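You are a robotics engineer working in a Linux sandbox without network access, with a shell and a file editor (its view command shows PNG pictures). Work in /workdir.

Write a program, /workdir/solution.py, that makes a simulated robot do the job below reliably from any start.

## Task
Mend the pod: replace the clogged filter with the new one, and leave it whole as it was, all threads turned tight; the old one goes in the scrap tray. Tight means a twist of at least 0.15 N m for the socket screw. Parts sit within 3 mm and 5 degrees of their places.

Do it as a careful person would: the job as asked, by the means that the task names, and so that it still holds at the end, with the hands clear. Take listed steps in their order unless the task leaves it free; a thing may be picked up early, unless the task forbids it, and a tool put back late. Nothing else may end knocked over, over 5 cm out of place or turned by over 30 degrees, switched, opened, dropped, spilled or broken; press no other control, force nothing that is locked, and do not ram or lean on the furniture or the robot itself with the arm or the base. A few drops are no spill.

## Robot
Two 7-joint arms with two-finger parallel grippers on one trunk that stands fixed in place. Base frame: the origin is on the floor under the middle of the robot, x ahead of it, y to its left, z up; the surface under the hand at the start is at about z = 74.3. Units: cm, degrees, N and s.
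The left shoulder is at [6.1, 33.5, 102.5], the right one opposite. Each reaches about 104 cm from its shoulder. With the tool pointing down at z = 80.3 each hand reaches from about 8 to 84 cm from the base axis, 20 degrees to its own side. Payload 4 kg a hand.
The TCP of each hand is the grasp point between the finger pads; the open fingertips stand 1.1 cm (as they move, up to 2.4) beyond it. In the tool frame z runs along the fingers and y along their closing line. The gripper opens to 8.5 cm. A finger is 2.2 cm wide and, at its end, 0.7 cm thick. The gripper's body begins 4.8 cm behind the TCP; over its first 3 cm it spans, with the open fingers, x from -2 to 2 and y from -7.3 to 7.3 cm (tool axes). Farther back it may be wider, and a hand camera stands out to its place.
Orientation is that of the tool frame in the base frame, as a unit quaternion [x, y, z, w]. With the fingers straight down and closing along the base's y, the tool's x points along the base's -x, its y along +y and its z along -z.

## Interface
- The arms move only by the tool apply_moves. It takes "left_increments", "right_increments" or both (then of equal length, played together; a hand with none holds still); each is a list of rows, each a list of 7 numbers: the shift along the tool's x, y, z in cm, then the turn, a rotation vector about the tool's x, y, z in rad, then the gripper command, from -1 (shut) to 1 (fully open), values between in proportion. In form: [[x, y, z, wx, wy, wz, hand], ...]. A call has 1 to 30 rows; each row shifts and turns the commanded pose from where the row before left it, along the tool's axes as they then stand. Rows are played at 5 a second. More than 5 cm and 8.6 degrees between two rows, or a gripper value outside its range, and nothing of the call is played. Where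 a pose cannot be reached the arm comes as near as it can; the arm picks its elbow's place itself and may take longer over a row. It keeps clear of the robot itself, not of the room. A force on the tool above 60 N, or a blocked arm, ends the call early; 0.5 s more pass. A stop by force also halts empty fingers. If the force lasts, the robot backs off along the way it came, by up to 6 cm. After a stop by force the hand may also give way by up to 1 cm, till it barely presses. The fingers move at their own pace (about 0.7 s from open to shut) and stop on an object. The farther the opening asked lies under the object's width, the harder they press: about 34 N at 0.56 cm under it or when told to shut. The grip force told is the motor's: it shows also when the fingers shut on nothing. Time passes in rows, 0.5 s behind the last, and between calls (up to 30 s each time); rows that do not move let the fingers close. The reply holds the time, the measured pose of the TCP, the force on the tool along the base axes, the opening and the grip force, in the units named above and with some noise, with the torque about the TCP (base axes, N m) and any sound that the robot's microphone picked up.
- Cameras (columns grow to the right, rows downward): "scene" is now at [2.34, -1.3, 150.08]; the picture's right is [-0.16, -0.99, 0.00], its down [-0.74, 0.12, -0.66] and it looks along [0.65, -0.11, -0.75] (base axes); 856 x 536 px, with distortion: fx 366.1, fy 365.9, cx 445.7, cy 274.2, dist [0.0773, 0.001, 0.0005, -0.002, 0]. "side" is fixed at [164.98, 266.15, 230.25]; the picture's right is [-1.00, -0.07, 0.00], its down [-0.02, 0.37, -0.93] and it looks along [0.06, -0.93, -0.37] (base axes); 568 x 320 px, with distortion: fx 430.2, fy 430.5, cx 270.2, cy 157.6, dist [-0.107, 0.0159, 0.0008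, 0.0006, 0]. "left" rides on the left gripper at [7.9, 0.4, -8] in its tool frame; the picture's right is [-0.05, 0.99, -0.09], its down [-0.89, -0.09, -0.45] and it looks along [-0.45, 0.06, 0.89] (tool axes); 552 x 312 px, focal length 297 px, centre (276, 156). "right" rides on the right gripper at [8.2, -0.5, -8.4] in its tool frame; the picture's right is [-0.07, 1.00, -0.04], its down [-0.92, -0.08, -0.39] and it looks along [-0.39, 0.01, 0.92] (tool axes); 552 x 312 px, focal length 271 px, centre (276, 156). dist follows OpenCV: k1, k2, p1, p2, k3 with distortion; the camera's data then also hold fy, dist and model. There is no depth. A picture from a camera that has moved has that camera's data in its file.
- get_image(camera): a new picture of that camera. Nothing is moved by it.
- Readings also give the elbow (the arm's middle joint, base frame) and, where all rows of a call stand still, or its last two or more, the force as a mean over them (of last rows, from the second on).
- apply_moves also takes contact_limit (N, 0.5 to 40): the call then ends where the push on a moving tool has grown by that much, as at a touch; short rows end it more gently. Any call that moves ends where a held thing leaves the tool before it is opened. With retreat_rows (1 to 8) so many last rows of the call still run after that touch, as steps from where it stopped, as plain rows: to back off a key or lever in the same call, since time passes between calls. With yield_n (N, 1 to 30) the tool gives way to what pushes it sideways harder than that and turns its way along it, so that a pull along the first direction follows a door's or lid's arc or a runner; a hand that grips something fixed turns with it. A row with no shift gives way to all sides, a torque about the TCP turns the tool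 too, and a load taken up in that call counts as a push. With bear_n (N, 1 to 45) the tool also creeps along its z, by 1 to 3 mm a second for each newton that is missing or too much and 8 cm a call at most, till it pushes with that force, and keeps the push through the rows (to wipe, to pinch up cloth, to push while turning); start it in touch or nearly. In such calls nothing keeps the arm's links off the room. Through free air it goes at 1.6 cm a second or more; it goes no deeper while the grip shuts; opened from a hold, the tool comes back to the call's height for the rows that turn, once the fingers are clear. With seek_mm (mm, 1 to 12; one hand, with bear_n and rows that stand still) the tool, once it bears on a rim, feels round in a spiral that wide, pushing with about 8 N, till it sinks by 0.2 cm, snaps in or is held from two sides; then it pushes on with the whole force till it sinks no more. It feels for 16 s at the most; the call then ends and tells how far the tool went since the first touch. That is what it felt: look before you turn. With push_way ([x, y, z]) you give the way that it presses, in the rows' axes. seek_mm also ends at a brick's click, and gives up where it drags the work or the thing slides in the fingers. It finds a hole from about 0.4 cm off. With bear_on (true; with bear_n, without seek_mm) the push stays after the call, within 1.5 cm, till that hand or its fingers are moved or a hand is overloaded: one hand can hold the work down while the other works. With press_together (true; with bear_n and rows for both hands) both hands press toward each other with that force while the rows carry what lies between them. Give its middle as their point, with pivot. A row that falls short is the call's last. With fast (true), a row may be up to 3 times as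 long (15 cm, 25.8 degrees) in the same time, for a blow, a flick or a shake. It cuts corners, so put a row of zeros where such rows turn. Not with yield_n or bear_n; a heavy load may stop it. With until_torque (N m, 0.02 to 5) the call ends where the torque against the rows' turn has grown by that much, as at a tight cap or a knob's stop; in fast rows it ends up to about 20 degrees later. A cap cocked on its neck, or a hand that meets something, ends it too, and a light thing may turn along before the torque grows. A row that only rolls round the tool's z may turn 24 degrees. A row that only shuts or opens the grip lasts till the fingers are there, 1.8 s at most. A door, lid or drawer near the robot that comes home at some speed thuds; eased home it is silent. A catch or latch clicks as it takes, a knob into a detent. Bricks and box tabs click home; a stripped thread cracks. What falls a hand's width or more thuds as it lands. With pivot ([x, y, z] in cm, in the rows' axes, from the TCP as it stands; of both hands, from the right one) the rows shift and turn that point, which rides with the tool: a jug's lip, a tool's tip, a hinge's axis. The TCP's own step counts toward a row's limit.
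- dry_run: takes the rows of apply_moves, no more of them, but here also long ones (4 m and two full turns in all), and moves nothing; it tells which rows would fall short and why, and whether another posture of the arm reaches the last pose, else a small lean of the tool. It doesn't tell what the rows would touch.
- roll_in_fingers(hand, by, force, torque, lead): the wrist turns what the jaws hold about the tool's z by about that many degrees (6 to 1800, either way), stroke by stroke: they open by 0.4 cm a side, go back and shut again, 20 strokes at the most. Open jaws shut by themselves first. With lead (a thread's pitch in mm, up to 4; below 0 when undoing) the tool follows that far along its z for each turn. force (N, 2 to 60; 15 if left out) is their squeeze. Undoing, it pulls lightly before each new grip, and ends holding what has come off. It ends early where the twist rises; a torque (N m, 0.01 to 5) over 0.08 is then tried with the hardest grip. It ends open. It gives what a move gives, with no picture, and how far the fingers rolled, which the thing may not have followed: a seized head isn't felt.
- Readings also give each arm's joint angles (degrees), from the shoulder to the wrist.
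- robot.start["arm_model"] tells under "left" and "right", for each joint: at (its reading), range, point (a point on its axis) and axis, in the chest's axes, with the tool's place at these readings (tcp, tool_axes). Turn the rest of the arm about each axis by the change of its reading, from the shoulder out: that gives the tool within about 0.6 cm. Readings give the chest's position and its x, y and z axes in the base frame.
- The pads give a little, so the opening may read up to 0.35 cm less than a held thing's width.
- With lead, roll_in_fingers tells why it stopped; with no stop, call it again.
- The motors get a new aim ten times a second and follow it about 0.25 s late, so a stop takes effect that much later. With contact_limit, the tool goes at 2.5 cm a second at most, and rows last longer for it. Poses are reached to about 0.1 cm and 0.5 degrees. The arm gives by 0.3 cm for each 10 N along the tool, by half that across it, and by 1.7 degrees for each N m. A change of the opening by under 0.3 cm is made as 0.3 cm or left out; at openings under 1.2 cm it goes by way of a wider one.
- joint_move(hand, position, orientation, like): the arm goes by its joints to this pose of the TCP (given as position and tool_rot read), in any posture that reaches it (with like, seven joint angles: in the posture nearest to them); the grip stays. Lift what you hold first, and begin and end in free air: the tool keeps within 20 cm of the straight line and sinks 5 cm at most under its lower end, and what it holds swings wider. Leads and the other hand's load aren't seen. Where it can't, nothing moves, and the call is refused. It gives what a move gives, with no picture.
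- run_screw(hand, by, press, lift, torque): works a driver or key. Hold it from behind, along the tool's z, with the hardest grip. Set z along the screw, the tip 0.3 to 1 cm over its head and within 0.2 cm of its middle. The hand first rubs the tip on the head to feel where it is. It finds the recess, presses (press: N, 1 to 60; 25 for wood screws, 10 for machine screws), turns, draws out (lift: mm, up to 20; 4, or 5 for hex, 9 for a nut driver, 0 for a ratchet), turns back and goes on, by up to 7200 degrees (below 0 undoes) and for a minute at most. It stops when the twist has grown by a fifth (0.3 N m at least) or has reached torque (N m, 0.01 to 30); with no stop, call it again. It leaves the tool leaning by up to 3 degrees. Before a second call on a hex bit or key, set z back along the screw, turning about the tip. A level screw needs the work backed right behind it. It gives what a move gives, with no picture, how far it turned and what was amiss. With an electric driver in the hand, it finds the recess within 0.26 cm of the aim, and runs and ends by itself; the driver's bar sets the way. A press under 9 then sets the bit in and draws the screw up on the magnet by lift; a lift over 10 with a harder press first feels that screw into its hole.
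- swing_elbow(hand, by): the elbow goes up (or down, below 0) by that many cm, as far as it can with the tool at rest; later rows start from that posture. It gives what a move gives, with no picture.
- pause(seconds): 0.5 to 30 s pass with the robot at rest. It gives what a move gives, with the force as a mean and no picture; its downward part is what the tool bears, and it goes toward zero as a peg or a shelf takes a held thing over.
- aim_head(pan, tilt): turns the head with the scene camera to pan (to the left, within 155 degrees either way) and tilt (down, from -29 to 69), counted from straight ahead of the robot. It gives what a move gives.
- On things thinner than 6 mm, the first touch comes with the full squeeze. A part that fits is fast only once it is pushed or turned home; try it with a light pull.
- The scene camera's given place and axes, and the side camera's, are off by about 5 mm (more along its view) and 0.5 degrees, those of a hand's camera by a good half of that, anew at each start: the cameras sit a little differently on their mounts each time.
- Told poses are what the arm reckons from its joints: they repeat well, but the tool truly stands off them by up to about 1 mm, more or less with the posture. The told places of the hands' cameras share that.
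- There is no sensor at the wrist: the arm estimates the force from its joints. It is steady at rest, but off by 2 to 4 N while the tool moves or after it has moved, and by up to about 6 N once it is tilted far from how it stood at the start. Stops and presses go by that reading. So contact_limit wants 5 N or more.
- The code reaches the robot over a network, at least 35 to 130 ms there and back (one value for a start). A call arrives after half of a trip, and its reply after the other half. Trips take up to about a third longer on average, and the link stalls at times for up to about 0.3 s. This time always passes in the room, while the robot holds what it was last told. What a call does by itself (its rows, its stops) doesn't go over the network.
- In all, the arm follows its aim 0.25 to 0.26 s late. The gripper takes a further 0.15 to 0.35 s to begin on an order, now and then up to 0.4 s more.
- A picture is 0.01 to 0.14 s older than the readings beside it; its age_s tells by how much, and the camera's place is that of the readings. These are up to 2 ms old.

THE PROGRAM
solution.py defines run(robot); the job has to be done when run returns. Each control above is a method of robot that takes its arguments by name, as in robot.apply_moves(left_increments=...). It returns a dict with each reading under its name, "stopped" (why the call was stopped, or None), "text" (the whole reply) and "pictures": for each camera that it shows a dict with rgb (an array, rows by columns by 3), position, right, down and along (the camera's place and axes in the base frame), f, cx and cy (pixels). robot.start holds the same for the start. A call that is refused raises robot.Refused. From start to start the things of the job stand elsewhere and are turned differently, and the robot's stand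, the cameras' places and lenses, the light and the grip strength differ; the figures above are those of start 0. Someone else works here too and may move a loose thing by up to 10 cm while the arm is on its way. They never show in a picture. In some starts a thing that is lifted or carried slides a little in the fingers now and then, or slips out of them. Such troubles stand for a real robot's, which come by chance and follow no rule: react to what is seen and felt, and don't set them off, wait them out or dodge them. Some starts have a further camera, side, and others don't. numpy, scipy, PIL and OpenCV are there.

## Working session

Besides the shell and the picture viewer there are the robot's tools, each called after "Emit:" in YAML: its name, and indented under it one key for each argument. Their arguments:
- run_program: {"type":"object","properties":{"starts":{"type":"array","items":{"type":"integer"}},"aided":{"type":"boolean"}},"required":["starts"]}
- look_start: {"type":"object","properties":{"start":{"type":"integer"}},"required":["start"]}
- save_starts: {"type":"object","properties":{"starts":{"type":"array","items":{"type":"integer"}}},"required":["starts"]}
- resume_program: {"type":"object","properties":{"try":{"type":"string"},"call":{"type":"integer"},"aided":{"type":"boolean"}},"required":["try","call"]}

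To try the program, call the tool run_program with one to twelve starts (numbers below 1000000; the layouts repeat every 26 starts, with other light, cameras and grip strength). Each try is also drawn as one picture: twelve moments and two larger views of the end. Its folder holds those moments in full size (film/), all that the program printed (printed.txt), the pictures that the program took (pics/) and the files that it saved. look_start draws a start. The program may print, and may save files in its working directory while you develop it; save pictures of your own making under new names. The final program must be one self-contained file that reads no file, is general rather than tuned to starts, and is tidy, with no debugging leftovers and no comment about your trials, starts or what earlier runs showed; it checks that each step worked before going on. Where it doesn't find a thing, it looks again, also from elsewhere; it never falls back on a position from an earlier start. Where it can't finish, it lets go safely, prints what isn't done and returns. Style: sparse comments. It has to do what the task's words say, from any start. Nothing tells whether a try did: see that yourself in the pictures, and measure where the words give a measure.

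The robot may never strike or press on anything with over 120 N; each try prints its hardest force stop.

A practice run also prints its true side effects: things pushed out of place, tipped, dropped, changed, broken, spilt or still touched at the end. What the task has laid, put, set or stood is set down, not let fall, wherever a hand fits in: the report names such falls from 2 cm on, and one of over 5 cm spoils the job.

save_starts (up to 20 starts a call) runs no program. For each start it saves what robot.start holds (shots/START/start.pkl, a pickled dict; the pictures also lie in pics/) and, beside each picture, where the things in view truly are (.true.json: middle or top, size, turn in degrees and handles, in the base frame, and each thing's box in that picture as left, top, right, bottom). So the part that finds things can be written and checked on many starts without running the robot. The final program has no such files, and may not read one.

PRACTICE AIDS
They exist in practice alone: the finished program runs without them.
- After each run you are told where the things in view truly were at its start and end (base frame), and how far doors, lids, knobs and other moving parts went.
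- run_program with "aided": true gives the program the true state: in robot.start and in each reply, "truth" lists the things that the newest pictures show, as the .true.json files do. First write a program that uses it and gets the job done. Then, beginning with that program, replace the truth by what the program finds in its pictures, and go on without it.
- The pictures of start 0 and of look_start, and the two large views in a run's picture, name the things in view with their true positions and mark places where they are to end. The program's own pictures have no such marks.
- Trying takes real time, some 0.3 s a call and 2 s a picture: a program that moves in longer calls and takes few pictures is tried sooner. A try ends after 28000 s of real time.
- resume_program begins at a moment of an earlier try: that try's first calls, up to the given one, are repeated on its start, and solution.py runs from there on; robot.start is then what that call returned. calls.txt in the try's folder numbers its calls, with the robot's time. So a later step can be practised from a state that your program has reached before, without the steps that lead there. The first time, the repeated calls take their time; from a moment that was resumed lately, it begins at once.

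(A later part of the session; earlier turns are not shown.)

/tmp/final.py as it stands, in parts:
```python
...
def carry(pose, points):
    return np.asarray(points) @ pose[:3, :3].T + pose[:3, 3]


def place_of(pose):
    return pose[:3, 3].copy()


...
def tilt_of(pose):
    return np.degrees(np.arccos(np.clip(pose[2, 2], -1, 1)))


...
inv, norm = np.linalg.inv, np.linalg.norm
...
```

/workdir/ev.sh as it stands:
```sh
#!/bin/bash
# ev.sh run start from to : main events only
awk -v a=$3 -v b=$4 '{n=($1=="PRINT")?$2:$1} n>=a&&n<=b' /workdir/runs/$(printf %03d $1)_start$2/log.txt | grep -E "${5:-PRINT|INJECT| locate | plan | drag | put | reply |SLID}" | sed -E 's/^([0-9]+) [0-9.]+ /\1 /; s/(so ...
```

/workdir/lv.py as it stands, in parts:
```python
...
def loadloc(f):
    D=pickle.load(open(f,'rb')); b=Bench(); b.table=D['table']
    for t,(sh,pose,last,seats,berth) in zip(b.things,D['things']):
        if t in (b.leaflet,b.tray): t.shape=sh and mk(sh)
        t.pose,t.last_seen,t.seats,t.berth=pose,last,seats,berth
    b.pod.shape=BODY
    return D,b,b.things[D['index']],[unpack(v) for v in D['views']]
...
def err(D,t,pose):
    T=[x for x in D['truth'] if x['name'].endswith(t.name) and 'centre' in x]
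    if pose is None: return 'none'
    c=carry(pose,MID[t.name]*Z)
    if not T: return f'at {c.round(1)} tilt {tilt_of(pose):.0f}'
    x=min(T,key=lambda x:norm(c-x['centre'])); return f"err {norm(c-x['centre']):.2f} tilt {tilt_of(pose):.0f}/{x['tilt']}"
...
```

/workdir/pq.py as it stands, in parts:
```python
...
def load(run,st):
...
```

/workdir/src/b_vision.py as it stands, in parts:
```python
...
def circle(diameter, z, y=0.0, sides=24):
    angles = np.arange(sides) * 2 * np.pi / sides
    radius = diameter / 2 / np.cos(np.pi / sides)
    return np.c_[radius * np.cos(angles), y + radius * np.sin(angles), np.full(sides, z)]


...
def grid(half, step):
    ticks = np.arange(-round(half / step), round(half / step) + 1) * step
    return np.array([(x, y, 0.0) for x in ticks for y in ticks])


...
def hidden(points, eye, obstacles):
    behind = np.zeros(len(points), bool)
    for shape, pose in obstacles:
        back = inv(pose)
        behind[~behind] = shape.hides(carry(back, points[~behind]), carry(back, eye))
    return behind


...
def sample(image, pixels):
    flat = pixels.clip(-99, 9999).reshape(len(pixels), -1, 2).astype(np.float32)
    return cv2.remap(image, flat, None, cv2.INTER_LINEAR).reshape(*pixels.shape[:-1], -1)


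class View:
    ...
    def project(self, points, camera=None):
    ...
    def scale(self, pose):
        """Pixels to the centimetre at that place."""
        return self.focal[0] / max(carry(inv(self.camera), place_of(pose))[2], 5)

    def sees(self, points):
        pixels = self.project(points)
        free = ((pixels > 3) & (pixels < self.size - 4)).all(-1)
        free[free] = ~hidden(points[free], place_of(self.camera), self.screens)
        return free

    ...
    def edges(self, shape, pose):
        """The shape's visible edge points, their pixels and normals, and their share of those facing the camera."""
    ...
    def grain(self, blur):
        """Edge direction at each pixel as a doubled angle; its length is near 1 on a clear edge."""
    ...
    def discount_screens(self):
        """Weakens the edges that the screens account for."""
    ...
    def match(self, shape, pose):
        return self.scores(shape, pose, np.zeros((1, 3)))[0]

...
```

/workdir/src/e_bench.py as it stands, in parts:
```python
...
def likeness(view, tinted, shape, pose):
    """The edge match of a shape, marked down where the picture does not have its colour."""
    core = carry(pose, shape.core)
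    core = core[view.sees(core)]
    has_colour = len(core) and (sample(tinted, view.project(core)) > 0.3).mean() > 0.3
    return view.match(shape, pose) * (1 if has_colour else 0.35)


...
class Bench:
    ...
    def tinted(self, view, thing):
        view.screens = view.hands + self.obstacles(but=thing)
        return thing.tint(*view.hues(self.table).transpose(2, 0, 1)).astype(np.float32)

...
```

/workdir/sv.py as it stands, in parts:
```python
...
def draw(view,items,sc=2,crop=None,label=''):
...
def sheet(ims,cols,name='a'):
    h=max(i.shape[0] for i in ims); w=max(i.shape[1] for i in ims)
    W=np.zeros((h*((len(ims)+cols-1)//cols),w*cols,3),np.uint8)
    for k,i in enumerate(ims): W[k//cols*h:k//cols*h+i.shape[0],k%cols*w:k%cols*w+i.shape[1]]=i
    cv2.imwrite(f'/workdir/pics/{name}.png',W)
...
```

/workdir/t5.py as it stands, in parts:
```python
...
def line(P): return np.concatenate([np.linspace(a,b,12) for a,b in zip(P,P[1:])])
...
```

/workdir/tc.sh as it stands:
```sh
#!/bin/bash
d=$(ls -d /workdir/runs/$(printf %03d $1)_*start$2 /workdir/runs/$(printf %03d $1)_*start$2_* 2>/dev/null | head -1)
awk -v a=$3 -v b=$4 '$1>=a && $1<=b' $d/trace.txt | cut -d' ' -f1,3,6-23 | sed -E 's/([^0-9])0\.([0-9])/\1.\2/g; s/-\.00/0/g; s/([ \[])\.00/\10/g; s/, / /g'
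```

Emit:
run_program:
  starts: [90,91,92,93,104,105,106,107,108,109,110,111]
  aided: true

```text
start 90: the program ran to its end; ended at 1127 s after 774 calls; force stops 0; side effects: none; picture: runs/039_start90/film.png
truly, at the start (base frame, cm): new filter middle [61.0, -4.9, 76.4], turned 66.0 degrees; touch valve middle [67.4, 13.7, 83.3], turned -83.0 degrees; suction plate middle [67.4, 13.7, 82.7], turned -83.0 degrees; socket screw middle [66.5, 19.9, 81.6], turned -83.0 degrees; socket screw middle [68.2, 7.4, 81.6], turned -83.0 degrees; scrap tray top [67.4, -20.4, 75.3], turned -125.0 degrees; tee handle hex key middle [62.9, 43.9, 81.2], turned -83.0 degrees; vacuum pod leaflet middle [86.3, 25.5, 87.4], turned -94.0 degrees; scrap tray middle [67.4, -20.4, 76.5], turned -125.0 degrees
truly, at the end (base frame, cm): new filter middle [67.4, 13.7, 81.0], turned 43.0 degrees; suction plate middle [67.3, 13.7, 82.7], turned -83.0 degrees; socket screw middle [66.5, 19.9, 81.6], turned -23.0 degrees; socket screw middle [68.2, 7.4, 81.6], turned -79.0 degrees; clogged filter middle [67.3, -20.4, 76.8], turned -96.0 degrees; scrap tray top [67.4, -20.4, 75.3], turned -125.0 degrees; tee handle hex key middle [63.0, 44.0, 81.2], turned -83.0 degrees
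Trying again: the hex key is not where it should be.
The pod is mended.
t 1126.7 calls 774 cpu 55

start 91: the program ran to its end; ended at 1258 s after 881 calls; force stops 0; side effects: none; picture: runs/039_start91/film.png
truly, at the start (base frame, cm): new filter middle [81.6, 17.0, 76.1], turned 172.0 degrees; suction plate middle [71.2, 26.5, 82.5], turned -76.0 degrees; socket screw middle [69.7, 32.6, 81.4], turned -76.0 degrees; socket screw middle [72.7, 20.4, 81.4], turned -76.0 degrees; scrap tray top [56.5, 10.4, 75.1], turned -139.0 degrees; tee handle hex key middle [63.4, 56.0, 80.9], turned -76.0 degrees; scrap tray middle [56.5, 10.4, 76.2], turned -139.0 degrees
truly, at the end (base frame, cm): suction plate middle [71.2, 26.5, 82.5], turned -77.0 degrees; socket screw middle [69.7, 32.6, 81.4], turned 168.0 degrees; socket screw middle [72.7, 20.4, 81.4], turned -55.0 degrees; clogged filter middle [56.5, 10.4, 76.6], turned -52.0 degrees; scrap tray top [56.5, 10.4, 75.1], turned -139.0 degrees; tee handle hex key middle [63.5, 56.0, 80.9], turned -76.0 degrees
Trying again: the key has shifted in the fingers.
Trying again: the touch valve is not where it should be.
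Trying again: the key has shifted in the fingers.
The pod is mended.
t 1258.1 calls 881 cpu 66

start 92: the program ran to its end; ended at 1083 s after 782 calls; force stops 0; side effects: none; picture: runs/039_start92/film.png
truly, at the start (base frame, cm): new filter middle [71.8, 25.8, 75.4], turned -16.0 degrees; suction plate middle [64.2, 23.2, 81.7], turned -81.0 degrees; socket screw middle [63.3, 29.5, 80.6], turned -81.0 degrees; socket screw middle [65.2, 17.0, 80.6], turned -81.0 degrees; scrap tray top [73.4, 0.7, 74.3], turned -122.0 degrees; tee handle hex key middle [59.2, 53.3, 80.2], turned -81.0 degrees
truly, at the end (base frame, cm): new filter middle [64.2, 23.2, 80.0], turned -68.0 degrees; suction plate middle [64.2, 23.2, 81.7], turned -82.0 degrees; socket screw middle [63.3, 29.5, 80.6], turned -43.0 degrees; socket screw middle [65.2, 17.0, 80.6], turned -70.0 degrees; clogged filter middle [73.4, 0.7, 75.8], turned -62.0 degrees; scrap tray top [73.4, 0.7, 74.3], turned -122.0 degrees; tee handle hex key middle [59.2, 53.3, 80.2], turned -82.0 degrees
Trying again: the touch valve is not where it should be.
The pod is mended.
t 1083.3 calls 782 cpu 59

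start 93: the program ran to its end; ended at 1074 s after 763 calls; force stops 0; side effects: none; picture: runs/039_start93/film.png
truly, at the start (base frame, cm): new filter middle [72.1, 47.3, 75.0], turned 167.0 degrees; suction plate middle [66.2, 27.3, 81.4], turned -83.0 degrees; socket screw middle [65.5, 33.6, 80.3], turned -83.0 degrees; socket screw middle [67.0, 21.0, 80.3], turned -83.0 degrees; scrap tray top [53.8, 11.8, 74.0], turned 71.0 degrees; tee handle hex key middle [62.1, 57.5, 79.8], turned -83.0 degrees; scrap tray middle [53.8, 11.8, 75.2], turned 71.0 degrees
truly, at the end (base frame, cm): new filter middle [66.3, 27.3, 79.6], turned 112.0 degrees; suction plate middle [66.3, 27.3, 81.4], turned -83.0 degrees; socket screw middle [65.5, 33.6, 80.3], turned -95.0 degrees; socket screw middle [67.0, 21.0, 80.3], turned -83.0 degrees; clogged filter middle [53.8, 11.7, 75.5], turned -49.0 degrees; scrap tray top [53.8, 11.8, 74.0], turned 71.0 degrees; tee handle hex key middle [62.1, 57.5, 79.8], turned -83.0 degrees
Trying again: the hex key is not where it should be.
The pod is mended.
t 1074.3 calls 763 cpu 54

start 104: the program ran to its end; ended at 3049 s after 1299 calls; force stops 0; side effects: none; picture: runs/039_start104/film.png
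truly, at the start (base frame, cm): new filter middle [67.8, -27.1, 75.8], turned -43.0 degrees; suction plate middle [69.9, -2.7, 82.1], turned -100.0 degrees; socket screw middle [71.0, 3.5, 81.0], turned -100.0 degrees; socket screw middle [68.8, -8.9, 81.0], turned -100.0 degrees; scrap tray top [58.6, -19.1, 74.7], turned 148.0 degrees; scrap tray middle [58.6, -19.1, 75.7], turned 148.0 degrees; tee handle hex key middle [74.6, 27.4, 80.6], turned -100.0 degrees
truly, at the end (base frame, cm): new filter middle [67.8, -27.1, 75.8], turned -43.0 degrees; suction plate middle [69.9, -2.7, 82.1], turned -100.0 degrees; socket screw middle [73.4, 14.6, 74.9], turned -101.0 degrees; socket screw middle [68.9, -8.9, 81.5], turned -25.0 degrees; scrap tray top [58.6, -19.1, 74.7], turned 148.0 degrees
Trying again: the key has shifted in the fingers.
Trying again: the hex key is not where it should be.
Trying again: the socket screw slipped out of the fingers.
Trying again: no hand gets at the socket screw.
Trying again: no hand gets at the socket screw.
Trying again: no hand gets at the socket screw.
Trying again: no hand gets at the socket screw.
Trying again: no hand gets at the socket screw.
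Trying again: no hand gets at the socket screw.
Trying again: no hand gets at the socket screw.
Trying again: no hand gets at the socket screw.
Trying again: no hand gets at the socket screw.
Stopped: no hand gets at the socket screw. Not done: take out the first screw; take out the second screw; take off the suction plate; take off the touch valve; put the clogged filter in the scrap tray; fit the new filter; fit the touch valve; fit the suction plate; put in the first screw; put in the second screw; tighten the screws and put the key back.
t 3049.3 calls 1299 cpu 1069

start 105: the program ran to its end; ended at 1245 s after 862 calls; force stops 0; side effects: none; picture: runs/039_start105/film.png
truly, at the start (base frame, cm): new filter middle [59.8, 8.7, 75.5], turned -35.0 degrees; suction plate middle [67.3, 20.3, 81.9], turned -82.0 degrees; socket screw middle [66.4, 26.5, 80.8], turned -82.0 degrees; socket screw middle [68.2, 14.0, 80.8], turned -82.0 degrees; scrap tray top [65.8, -14.7, 74.4], turned -69.0 degrees; tee handle hex key middle [62.6, 50.4, 80.3], turned -82.0 degrees; scrap tray middle [65.8, -14.7, 75.6], turned -69.0 degrees
truly, at the end (base frame, cm): new filter middle [67.3, 20.3, 80.1], turned 21.0 degrees; suction plate middle [67.4, 20.3, 81.9], turned -82.0 degrees; socket screw middle [66.4, 26.5, 80.8], turned -44.0 degrees; socket screw middle [68.2, 14.0, 80.8], turned -55.0 degrees; clogged filter middle [65.7, -14.7, 75.9], turned -55.0 degrees; scrap tray top [65.8, -14.7, 74.4], turned -69.0 degrees; tee handle hex key middle [62.5, 50.4, 80.3], turned -82.0 degrees
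Trying again: the new filter slipped out of the fingers.
Trying again: the key has shifted in the fingers.
The pod is mended.
t 1244.7 calls 862 cpu 65

start 106: the program ran to its end; ended at 2797 s after 1098 calls; force stops 0; side effects: none; picture: runs/039_start106/film.png
truly, at the start (base frame, cm): new filter middle [79.1, -7.3, 76.2], turned 169.0 degrees; suction plate middle [68.0, 16.4, 82.5], turned -75.0 degrees; socket screw middle [66.4, 22.5, 81.4], turned -75.0 degrees; socket screw middle [69.6, 10.3, 81.4], turned -75.0 degrees; scrap tray top [68.5, -17.6, 75.1], turned -71.0 degrees; tee handle hex key middle [59.8, 45.8, 81.0], turned -75.0 degrees; scrap tray middle [68.5, -17.6, 76.2], turned -71.0 degrees
truly, at the end (base frame, cm): new filter middle [79.1, -7.3, 76.2], turned 169.0 degrees; suction plate middle [68.0, 16.4, 82.5], turned -75.0 degrees; socket screw middle [64.7, 33.2, 75.3], turned -10.0 degrees; socket screw middle [69.6, 10.3, 81.9], turned -25.0 degrees; scrap tray top [68.5, -17.6, 75.1], turned -71.0 degrees; tee handle hex key middle [59.8, 45.8, 81.0], turned -75.0 degrees
Trying again: the key has shifted in the fingers.
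Trying again: the socket screw slipped out of the fingers.
Trying again: no hand gets at the socket screw.
Trying again: no hand gets at the socket screw.
Trying again: no hand gets at the socket screw.
Trying again: no hand gets at the socket screw.
Trying again: no hand gets at the socket screw.
Trying again: no hand gets at the socket screw.
Trying again: no hand gets at the socket screw.
Trying again: no hand gets at the socket screw.
Trying again: no hand gets at the socket screw.
Stopped: no hand gets at the socket screw. Not done: take out the first screw; take out the second screw; take off the suction plate; take off the touch valve; put the clogged filter in the scrap tray; fit the new filter; fit the touch valve; fit the suction plate; put in the first screw; put in the second screw; tighten the screws and put the key back.
t 2797.4 calls 1098 cpu 1030

start 107: the program ran to its end; ended at 1217 s after 856 calls; force stops 0; side effects: none; picture: runs/039_start107/film.png
truly, at the start (base frame, cm): new filter middle [69.1, -10.5, 75.7], turned -29.0 degrees; suction plate middle [66.4, 15.2, 82.1], turned -82.0 degrees; socket screw middle [65.6, 21.4, 81.0], turned -82.0 degrees; socket screw middle [67.2, 8.9, 81.0], turned -82.0 degrees; scrap tray top [56.5, -6.4, 74.6], turned -88.0 degrees; scrap tray middle [56.5, -6.4, 75.7], turned -88.0 degrees; tee handle hex key middle [61.9, 45.3, 80.5], turned -82.0 degrees
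truly, at the end (base frame, cm): new filter middle [66.4, 15.2, 80.3], turned -41.0 degrees; suction plate middle [66.4, 15.1, 82.1], turned -82.0 degrees; socket screw middle [65.6, 21.4, 81.0], turned -39.0 degrees; socket screw middle [67.2, 8.9, 81.0], turned -92.0 degrees; clogged filter middle [56.5, -6.4, 76.1], turned -57.0 degrees; scrap tray top [56.5, -6.4, 74.6], turned -88.0 degrees; tee handle hex key middle [61.8, 45.2, 80.5], turned -83.0 degrees
Trying again: the key has shifted in the fingers.
Trying again: the suction plate slipped out of the fingers.
The pod is mended.
t 1216.8 calls 856 cpu 74

start 108: the program ran to its end; ended at 1308 s after 602 calls; force stops 0; side effects: none; picture: runs/039_start108/film.png
truly, at the start (base frame, cm): new filter middle [53.7, 17.2, 75.6], turned 99.0 degrees; suction plate middle [67.8, 22.1, 81.9], turned -83.0 degrees; socket screw middle [67.0, 28.3, 80.8], turned -83.0 degrees; socket screw middle [68.6, 15.8, 80.8], turned -83.0 degrees; scrap tray top [83.6, -0.2, 74.5], turned -8.0 degrees; tee handle hex key middle [63.4, 52.3, 80.4], turned -83.0 degrees
truly, at the end (base frame, cm): new filter middle [67.8, 22.1, 80.2], turned 76.0 degrees; suction plate middle [67.8, 22.1, 81.9], turned -83.0 degrees; socket screw middle [64.7, 42.8, 79.2], turned 60.0 degrees; clogged filter middle [83.7, -0.2, 76.0], turned -128.0 degrees; scrap tray top [83.6, -0.2, 74.5], turned -8.0 degrees; tee handle hex key middle [63.3, 52.4, 80.4], turned -82.0 degrees
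Trying again: the socket screw slipped out of the fingers.
Trying again: the fingers did not close on the socket screw.
Trying again: no hand gets at the socket screw.
Trying again: no hand gets at the socket screw.
Trying again: no hand gets at the socket screw.
Trying again: no hand gets at the socket screw.
Trying again: no hand gets at the socket screw.
Trying again: no hand gets at the socket screw.
Trying again: no hand gets at the socket screw.
Trying again: no hand gets at the socket screw.
Stopped: no hand gets at the socket screw. Not done: put in the first screw; put in the second screw; tighten the screws and put the key back.
t 1307.8 calls 602 cpu 430

start 109: the program ran to its end; ended at 1331 s after 954 calls; force stops 0; side effects: none; picture: runs/039_start109/film.png
truly, at the start (base frame, cm): new filter middle [71.4, 29.8, 75.8], turned -138.0 degrees; suction plate middle [70.9, 13.7, 82.1], turned -80.0 degrees; socket screw middle [69.7, 19.9, 81.0], turned -80.0 degrees; socket screw middle [72.0, 7.5, 81.0], turned -80.0 degrees; scrap tray top [73.8, -19.4, 74.7], turned -95.0 degrees; tee handle hex key middle [65.0, 43.6, 80.6], turned -80.0 degrees; scrap tray middle [73.8, -19.4, 75.8], turned -95.0 degrees
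truly, at the end (base frame, cm): new filter middle [70.9, 13.6, 80.4], turned 172.0 degrees; suction plate middle [70.8, 13.7, 82.1], turned -80.0 degrees; socket screw middle [72.0, 7.5, 81.0], turned -81.0 degrees; clogged filter middle [73.8, -19.3, 76.2], turned -138.0 degrees; scrap tray top [73.8, -19.4, 74.7], turned -95.0 degrees; tee handle hex key middle [65.0, 43.6, 80.6], turned -80.0 degrees
Trying again: the key has shifted in the fingers.
The pod is mended.
t 1330.8 calls 954 cpu 62

start 110: the program ran to its end; ended at 1155 s after 846 calls; force stops 0; side effects: none; picture: runs/039_start110/film.png
truly, at the start (base frame, cm): new filter middle [56.8, -0.8, 74.6], turned -176.0 degrees; suction plate middle [68.1, 23.9, 81.0], turned -87.0 degrees; socket screw middle [67.8, 30.2, 79.9], turned -87.0 degrees; socket screw middle [68.5, 17.6, 79.9], turned -87.0 degrees; scrap tray top [73.4, 2.1, 73.5], turned -81.0 degrees; tee handle hex key middle [65.9, 54.3, 79.4], turned -87.0 degrees
truly, at the end (base frame, cm): suction plate middle [68.1, 23.9, 81.0], turned -87.0 degrees; socket screw middle [67.8, 30.2, 79.9], turned -44.0 degrees; socket screw middle [68.5, 17.6, 79.9], turned -66.0 degrees; clogged filter middle [73.5, 2.2, 75.0], turned -51.0 degrees; scrap tray top [73.4, 2.1, 73.5], turned -81.0 degrees; tee handle hex key middle [65.8, 54.4, 79.4], turned -87.0 degrees
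Trying again: the touch valve is not where it should be.
Trying again: the key has shifted in the fingers.
The pod is mended.
t 1154.9 calls 846 cpu 56

start 111: the program ran to its end; ended at 1340 s after 1002 calls; force stops 0; side effects: none; picture: runs/039_start111/film.png
truly, at the start (base frame, cm): new filter middle [71.7, 27.9, 75.1], turned 160.0 degrees; touch valve middle [66.9, 15.1, 82.0], turned -80.0 degrees; suction plate middle [66.9, 15.1, 81.4], turned -80.0 degrees; socket screw middle [65.8, 21.3, 80.3], turned -80.0 degrees; socket screw middle [68.0, 8.9, 80.3], turned -80.0 degrees; scrap tray top [69.9, -20.4, 74.0], turned -106.0 degrees; tee handle hex key middle [61.1, 45.1, 79.9], turned -80.0 degrees; scrap tray middle [69.9, -20.4, 75.1], turned -106.0 degrees
truly, at the end (base frame, cm): new filter middle [67.0, 15.2, 79.7], turned 110.0 degrees; suction plate middle [66.9, 15.2, 81.4], turned -80.0 degrees; socket screw middle [65.8, 21.3, 80.3], turned 98.0 degrees; socket screw middle [68.0, 8.9, 80.3], turned -79.0 degrees; clogged filter middle [69.9, -20.4, 75.5], turned -106.0 degrees; scrap tray top [69.9, -20.4, 74.0], turned -106.0 degrees; tee handle hex key middle [61.1, 45.1, 79.9], turned -79.0 degrees
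Trying again: the key could not be turned.
The pod is mended.
t 1340.3 calls 1002 cpu 64
```

```bash
cd /workdir && for s in 104 106 108; do echo == $s; n=$(grep "PRINT.*screw slipped" runs/039_start$s/log.txt | awk '{print $2}'); ./ev.sh 39 $s $((n-12)) $((n+110)) "PRINT| locate | plan | drag | put | reply | taken |follow" | head -16; ./tc.sh 39 $s $((n-2)) $n; done
```

```text
== 104
429 loc key .73 ERR [-.03 -.03 .07] tilt 2.1/2 #65
429 plan screw left [8.00 -79] [8.00 62] [73 21 78] .00 .00 1.30
431 follow screw .78 [-.06 .11 .00 .00 .00 .00] ERR [.04 .04 -.04] tilt .0/0 #66
434 follow screw .75 [-.02 -.03 .00 .00 .00 .00] ERR [.01 .07 -.04] tilt .0/0 #67
437 taken 1.30 17 ERR [.03 .07 -.04] tilt .0/0
439 reply move [stopped in row 17 (left hand): the held thing left the tool; the commanded pose is now the measured one]
PRINT 439 socket screw slipped out of the fingers.
446 loc screw .38 ERR [-.07 .05 .07] tilt 86/89 #68
454 loc screw .37 ERR [-.02 .06 .02] tilt 87/89 #70
467 loc screw .39 ERR [-.03 .05 .03] tilt 88/89 #73
475 loc screw .35 ERR [16 -1.53 .09] tilt 89/89 #75
483 loc screw .44 ERR [-.05 .02 -.03] tilt 86/89 #77
493 loc screw .35 ERR [17 -1.33 -.10] tilt 76/89 #80
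505 loc screw .40 ERR [-.04 .02 .12] tilt 90/89 #83
515 loc screw .48 ERR [13 -8.06 -.39] tilt 88/89 #85
526 loc screw .32 ERR [-35 8.12 -6.70] tilt 76/0 #87
438 creep [71.07 3.81 86.18] d [0 -.03 .05] [0 -.04 -.34] F [-.8 .7 -2.8] .0 w 1.33 17.5
439 move [72.96 17.81 85.91] d [-.52 -3.95 1.28] [-.74 3.96 -33.19] F [-1.1 .0 .5] -.03 w .68 .0
== 106
264 follow key .76 [-.00 -.00 .00 -.08 -.11 .25] ERR [-.12 -.06 -.16] tilt .1/0 #42
264 plan screw left [.00 114] [.00 -82] [61 40 78] .00 .00 1.30
266 follow screw .67 [-.08 -.09 .00 .00 .00 -.00] ERR [.01 -.09 -.11] tilt .0/0 #43
269 follow screw .73 [-.07 -.00 .00 .00 .00 -.00] ERR [.03 -.15 -.11] tilt .0/0 #44
272 taken 1.30 35 ERR [.06 -.15 -.11] tilt .1/0
274 reply move [stopped in row 15 (left hand): the held thing left the tool; the commanded pose is now the measured one]
PRINT 274 socket screw slipped out of the fingers.
281 loc screw .24 ERR [.09 .08 .15] tilt 98/89 #45
289 loc screw .31 ERR [.05 .84 .30] tilt 148/89 #47
300 loc screw .30 ERR [-.07 .01 .05] tilt 87/89 #50
308 loc screw .29 ERR [3.45 -5.17 1.57] tilt 79/89 #52
318 loc screw .34 ERR [-.03 .00 .07] tilt 86/89 #55
334 loc screw .34 ERR [-.04 .03 .04] tilt 86/89 #61
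348 loc screw .26 ERR [-2.61 -3.74 -4.83] tilt 76/0 #65
354 loc screw .37 ERR [-.10 -.05 .00] tilt 92/89 #66
360 loc screw .28 ERR [-6.79 5.70 -.18] tilt 76/89 #67
273 creep [66.43 22.38 86.46] d [-.01 0 -.01] [.03 .05 .08] F [-1.4 -1.7 -1.2] .03 w 1.29 36.0
274 move [63.53 32.35 85.67] d [2.41 -8.02 .69] [-.27 -.14 79.91] F [.3 -2.0 -.9] .05 w .75 .1
== 108
384 follow plate .85 [.01 -.03 .00 .00 .00 -.29] ERR [-.02 -.06 -.04] tilt .0/0 #67
386 STEP put in the first screw
386 plan screw left [.00 -66] [.00 101] [66 28 80] .00 .00 1.30
388 follow screw .75 [-.10 .01 .00 .00 .00 -.00] ERR [.02 .03 -.04] tilt .0/0 #68
391 follow screw .80 [-.03 -.01 .00 .00 .00 -.00] ERR [-.00 .05 -.04] tilt .0/0 #69
394 taken 1.30 20 ERR [-.07 .07 -.14] tilt .2/0
396 reply move [stopped in row 13 (left hand): the held thing left the tool; the commanded pose is now the measured one]
PRINT 396 socket screw slipped out of the fingers.
403 loc screw .42 ERR [-2.91 -2.75 1.85] tilt 76/76 #70
411 loc screw .40 ERR [.01 -.03 -.10] tilt 76/76 #72
422 loc screw .41 ERR [.00 -.01 -.10] tilt 76/76 #75
430 loc screw .44 ERR [-2.97 -2.80 1.85] tilt 76/76 #77
442 loc screw .04 at [66 28 81] tilt .0 #81
452 loc screw .37 at [32 16 74] tilt 107 #84
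463 loc screw .31 at [38 -34 74] tilt 76 #87
475 loc screw .41 at [34 -2.28 74] tilt 80 #91
395 creep [63.97 46.89 84.03] d [-.03 .01 0] [.44 .10 -.01] F [.4 -.6 1.0] -.02 w 1.27 20.1
396 move [65.84 35.53 85.46] d [-1.12 7.22 -.88] [.11 -.41 -58.78] F [.5 -.5 1.9] -.01 w .75 .1
```

```bash
cd /workdir && python3 lv.py 39:104 68 85 39:106 45 66 39:108 70 72 s=3 crop=270x240 c=6
```

```text
(no output)
```

View /workdir/pics/a.png

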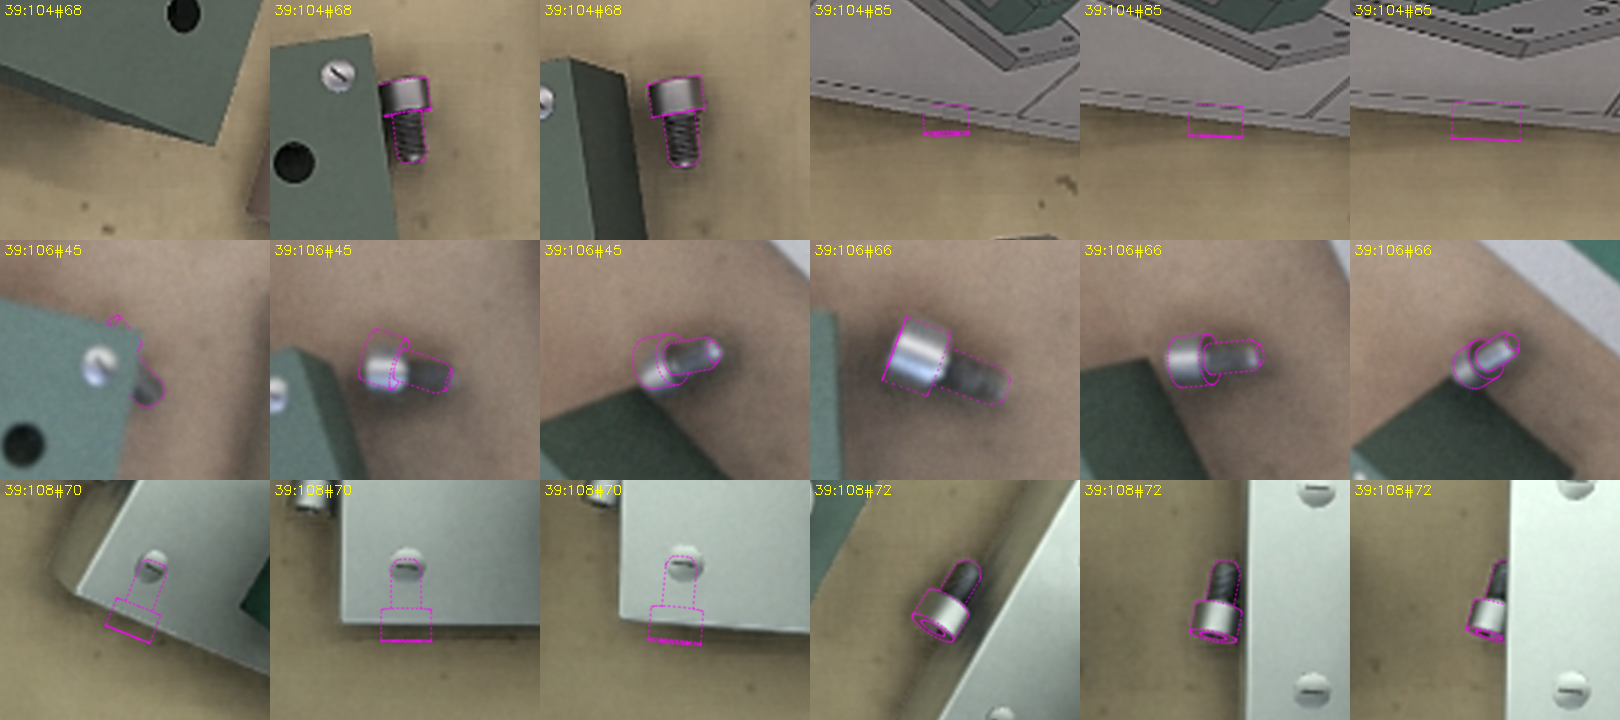

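```bash
cd /workdir && export OMP_NUM_THREADS=1 OPENBLAS_NUM_THREADS=1 && cat > t19.py <<'E'
from lv import *
from multiprocessing import Pool
def inner(solid): 
    m=(solid.min(0)+solid.max(0))/2
    return np.concatenate([m+(solid-m)*(a,a,b) for a in (.35,.75) for b in (.25,.7)])
def one(f):
    D,b,t,views=loadloc(f); pose=D['pose']
    if pose is None: return None
    e=err(D,t,pose); m=re.match(r'err ([\d.]+) tilt (\d+)/(\d+)',e)
    lab=1 if m and float(m[1])<.4 and abs(int(m[2])-int(m[3]))<15 else 0.5 if m and float(m[1])<1.5 else 0 if m else -1
    out=[]
    for v in views:
        ti=b.tinted(v,t); v.discount_screens()
        k=int(t.shape.size*v.scale(pose)*0.65)*2+1
        bg=cv2.medianBlur(v.image.astype(np.uint8),min(k,255)).astype(np.float32)
        nov=abs(np.log((v.image+25)/(bg+25))).max(2)
        nov=nov**2/(nov**2+.12**2)
        fr=[]
        for s in t.shape.solids:
            p=carry(pose,inner(s)); vis=v.sees(p)
            fr+=[sample(nov,v.project(p[vis])).sum()/len(p) if vis.any() else 0,vis.mean()]
        out.append([v.match(t.shape,pose),likeness(v,ti,t.shape,pose),*fr[:2],*fr[-2:]])
    return f,t.name,lab,tilt_of(pose),np.array(out)
if __name__=='__main__':
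    F=[]
    for d in sorted(glob.glob('runs/03[3-9]_*')):
        L=[l for l in open(d+'/log.txt') if l.split()[2]=='locate' and l.split()[4] in('screw','valve')]
        F+=[f"{d}/s{int(l.split()[-1][1:]):03}.pkl" for l in L[:45]]
    with Pool(2) as p: R=[r for r in p.map(one,F) if r]
    pickle.dump(R,open('nov.pkl','wb'))
    im=np.full((500,1000,3),255,np.uint8)
    for f,n,lab,tilt,o in R:
        x=np.average(sorted(o[:,0]),weights=(.4,1,1)); y=min(o[:,2].sum()/(o[:,3].sum()+.1),o[:,4].sum()/(o[:,5].sum()+.1))
        cv2.circle(im,(int(x*500)+500*('valve' in n),int(499-y*500)),3,{1:(0,160,0),.5:(255,0,0),0:(0,0,255),-1:(0,0,0)}[lab],1)
    for k in range(11): cv2.line(im,(k*100,495),(k*100,500),(0,0,0)); cv2.line(im,(0,k*100),(5,k*100),(0,0,0))
    cv2.line(im,(500,0),(500,500),(0,0,0)); cv2.imwrite('pics/a.png',im)
E
time python3 t19.py
```

```text
real	0m40.317s
user	1m11.713s
sys	0m7.080s
```

View /workdir/pics/a.png

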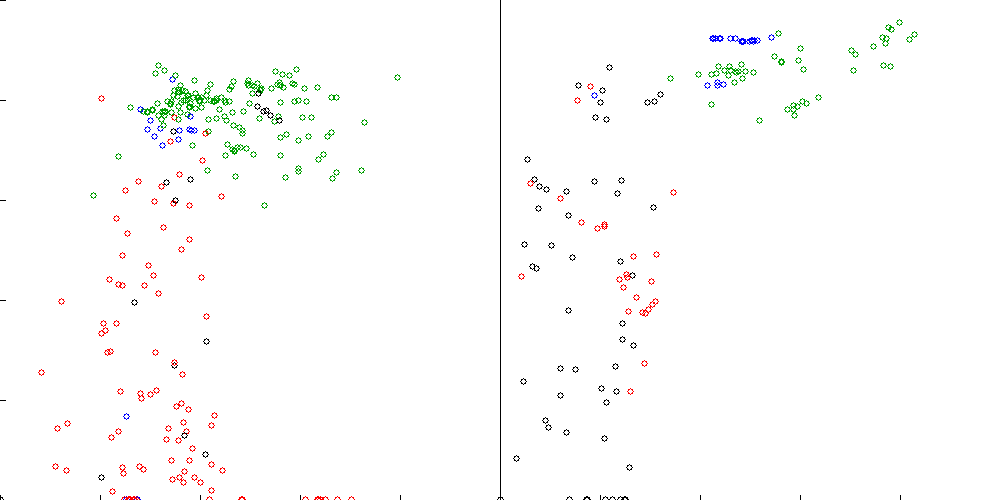

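```bash
cd /workdir && cat > t20.py <<'E'
from lv import *
R=pickle.load(open('nov.pkl','rb')); ims=[]; seen=set()
for f,n,lab,tilt,o in R:
    x=np.average(sorted(o[:,0]),weights=(.4,1,1)); y=min(o[:,2].sum()/(o[:,3].sum()+.1),o[:,4].sum()/(o[:,5].sum()+.1))
    if 'screw' in n and lab<1 and (x>.5 or (y>.58 and x>.28)):
        D,b,t,views=loadloc(f); key=(f[:16],*place_of(D['pose']).round(0)//3)
        if key in seen: continue
        seen.add(key)
        ims.append(draw(views[o[:,0].argmax()],[(t.shape,D['pose'])],3,(200,170),f"{f[6:8]}:{f[14:-4].replace('/s','#')} {x:.2f} {y:.2f}"))
sheet(ims,8)
E
python3 t20.py
```

```text
(no output)
```

View /workdir/pics/a.png

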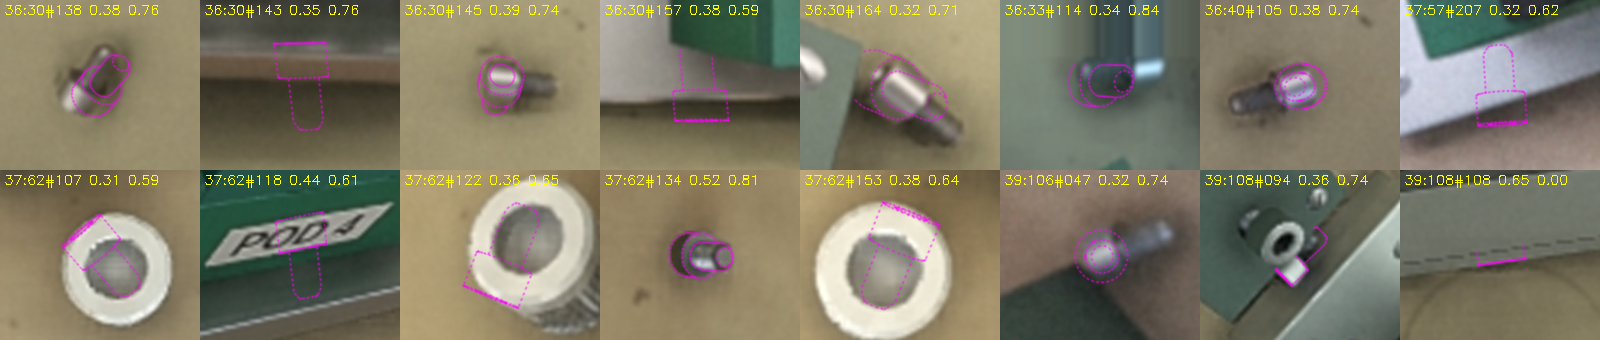

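```bash
cd /workdir && export OMP_NUM_THREADS=1 OPENBLAS_NUM_THREADS=1 && cat > t19.py <<'E'
from lv import *
from multiprocessing import Pool
def even(v,shape,pose,cell):
    pts,px,n,share=v.edges(shape,pose)
    if len(pts)<12: return 0,0
    _,inv_,cnt=np.unique((px/(cell*v.scale(pose))).round(),axis=0,return_inverse=True,return_counts=True)
    w=1/cnt[inv_.ravel()]; a,d=n.T; dd=np.c_[a*a-d*d,2*a*d]; g=sample(v.grain(0),px)
    s=(g*dd).sum(1); 
    return np.average(s,weights=w)*min(1,share/.4), (np.average(s,weights=w)-np.average(g,0,w)@np.average(dd,0,w))*min(1,share/.4)
def one(f):
    D,b,t,views=loadloc(f); pose=D['pose']; shape=t.shape
    if pose is None: return None
    e=err(D,t,pose); m=re.match(r'err ([\d.]+) tilt (\d+)/(\d+)',e)
    lab=1 if m and float(m[1])<.4 and abs(int(m[2])-int(m[3]))<15 else 0.5 if m and float(m[1])<1.5 else 0 if m else -1
    out=[]
    for v in views:
        ti=b.tinted(v,t); v.discount_screens()
        k=int(shape.size*v.scale(pose)*0.65)*2+1
        bg=cv2.medianBlur(v.image.astype(np.uint8),min(k,255)).astype(np.float32)
        nov=abs(np.log((v.image+25)/(bg+25))).max(2)
        nov=nov**2/(nov**2+.15**2)
        mid=carry(pose,shape.middle); eye=place_of(v.camera); g=grid(.7*shape.size,shape.size/16); g=g[norm(g,axis=1)<.7*shape.size]
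        P=mid+g@v.camera[:3,:3].T; P=P[v.sees(P+.02*(eye-P))]
        ins=hidden(P-.2*(eye-P),eye,[(shape,pose)])
        s=sample(nov,v.project(P))[:,0] if len(P) else np.zeros(0)
        out.append([v.match(shape,pose),*even(v,shape,pose,.25),s[ins].sum()/(ins.sum()+5),s[~ins].sum()/((~ins).sum()+1)])
    return f,t.name,lab,tilt_of(pose),np.array(out)
if __name__=='__main__':
    F=[]
    for d in sorted(glob.glob('runs/03[3-9]_*')):
        L=[l for l in open(d+'/log.txt') if l.split()[2]=='locate' and l.split()[4] in('screw','valve')]
        F+=[f"{d}/s{int(l.split()[-1][1:]):03}.pkl" for l in L[:45]]
    with Pool(2) as p: R=[r for r in p.map(one,F) if r]
    pickle.dump(R,open('nov.pkl','wb'))
    im=np.full((400,1600,3),255,np.uint8)
    av=lambda x: np.average(sorted(x),weights=(.4,1,1))
    for f,n,lab,tilt,o in R:
        for k in (0,1,2) if 'screw' in n else (3,):
            cv2.circle(im,(int(av(o[:,min(k,2)])*400)+400*k,int(319-av(o[:,3]-o[:,4])*400)),3,{1:(0,160,0),.5:(255,0,0),0:(0,0,255),-1:(0,0,0)}[lab],1)
    for k in range(21): cv2.line(im,(k*80,395 if k%5 else 0),(k*80,400),(0,0,0)); cv2.line(im,(0,k*80),(5,k*80),(0,0,0))
    cv2.imwrite('pics/a.png',im)
E
time python3 t19.py
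```

```text
real	0m44.571s
user	1m19.295s
sys	0m7.960s
```

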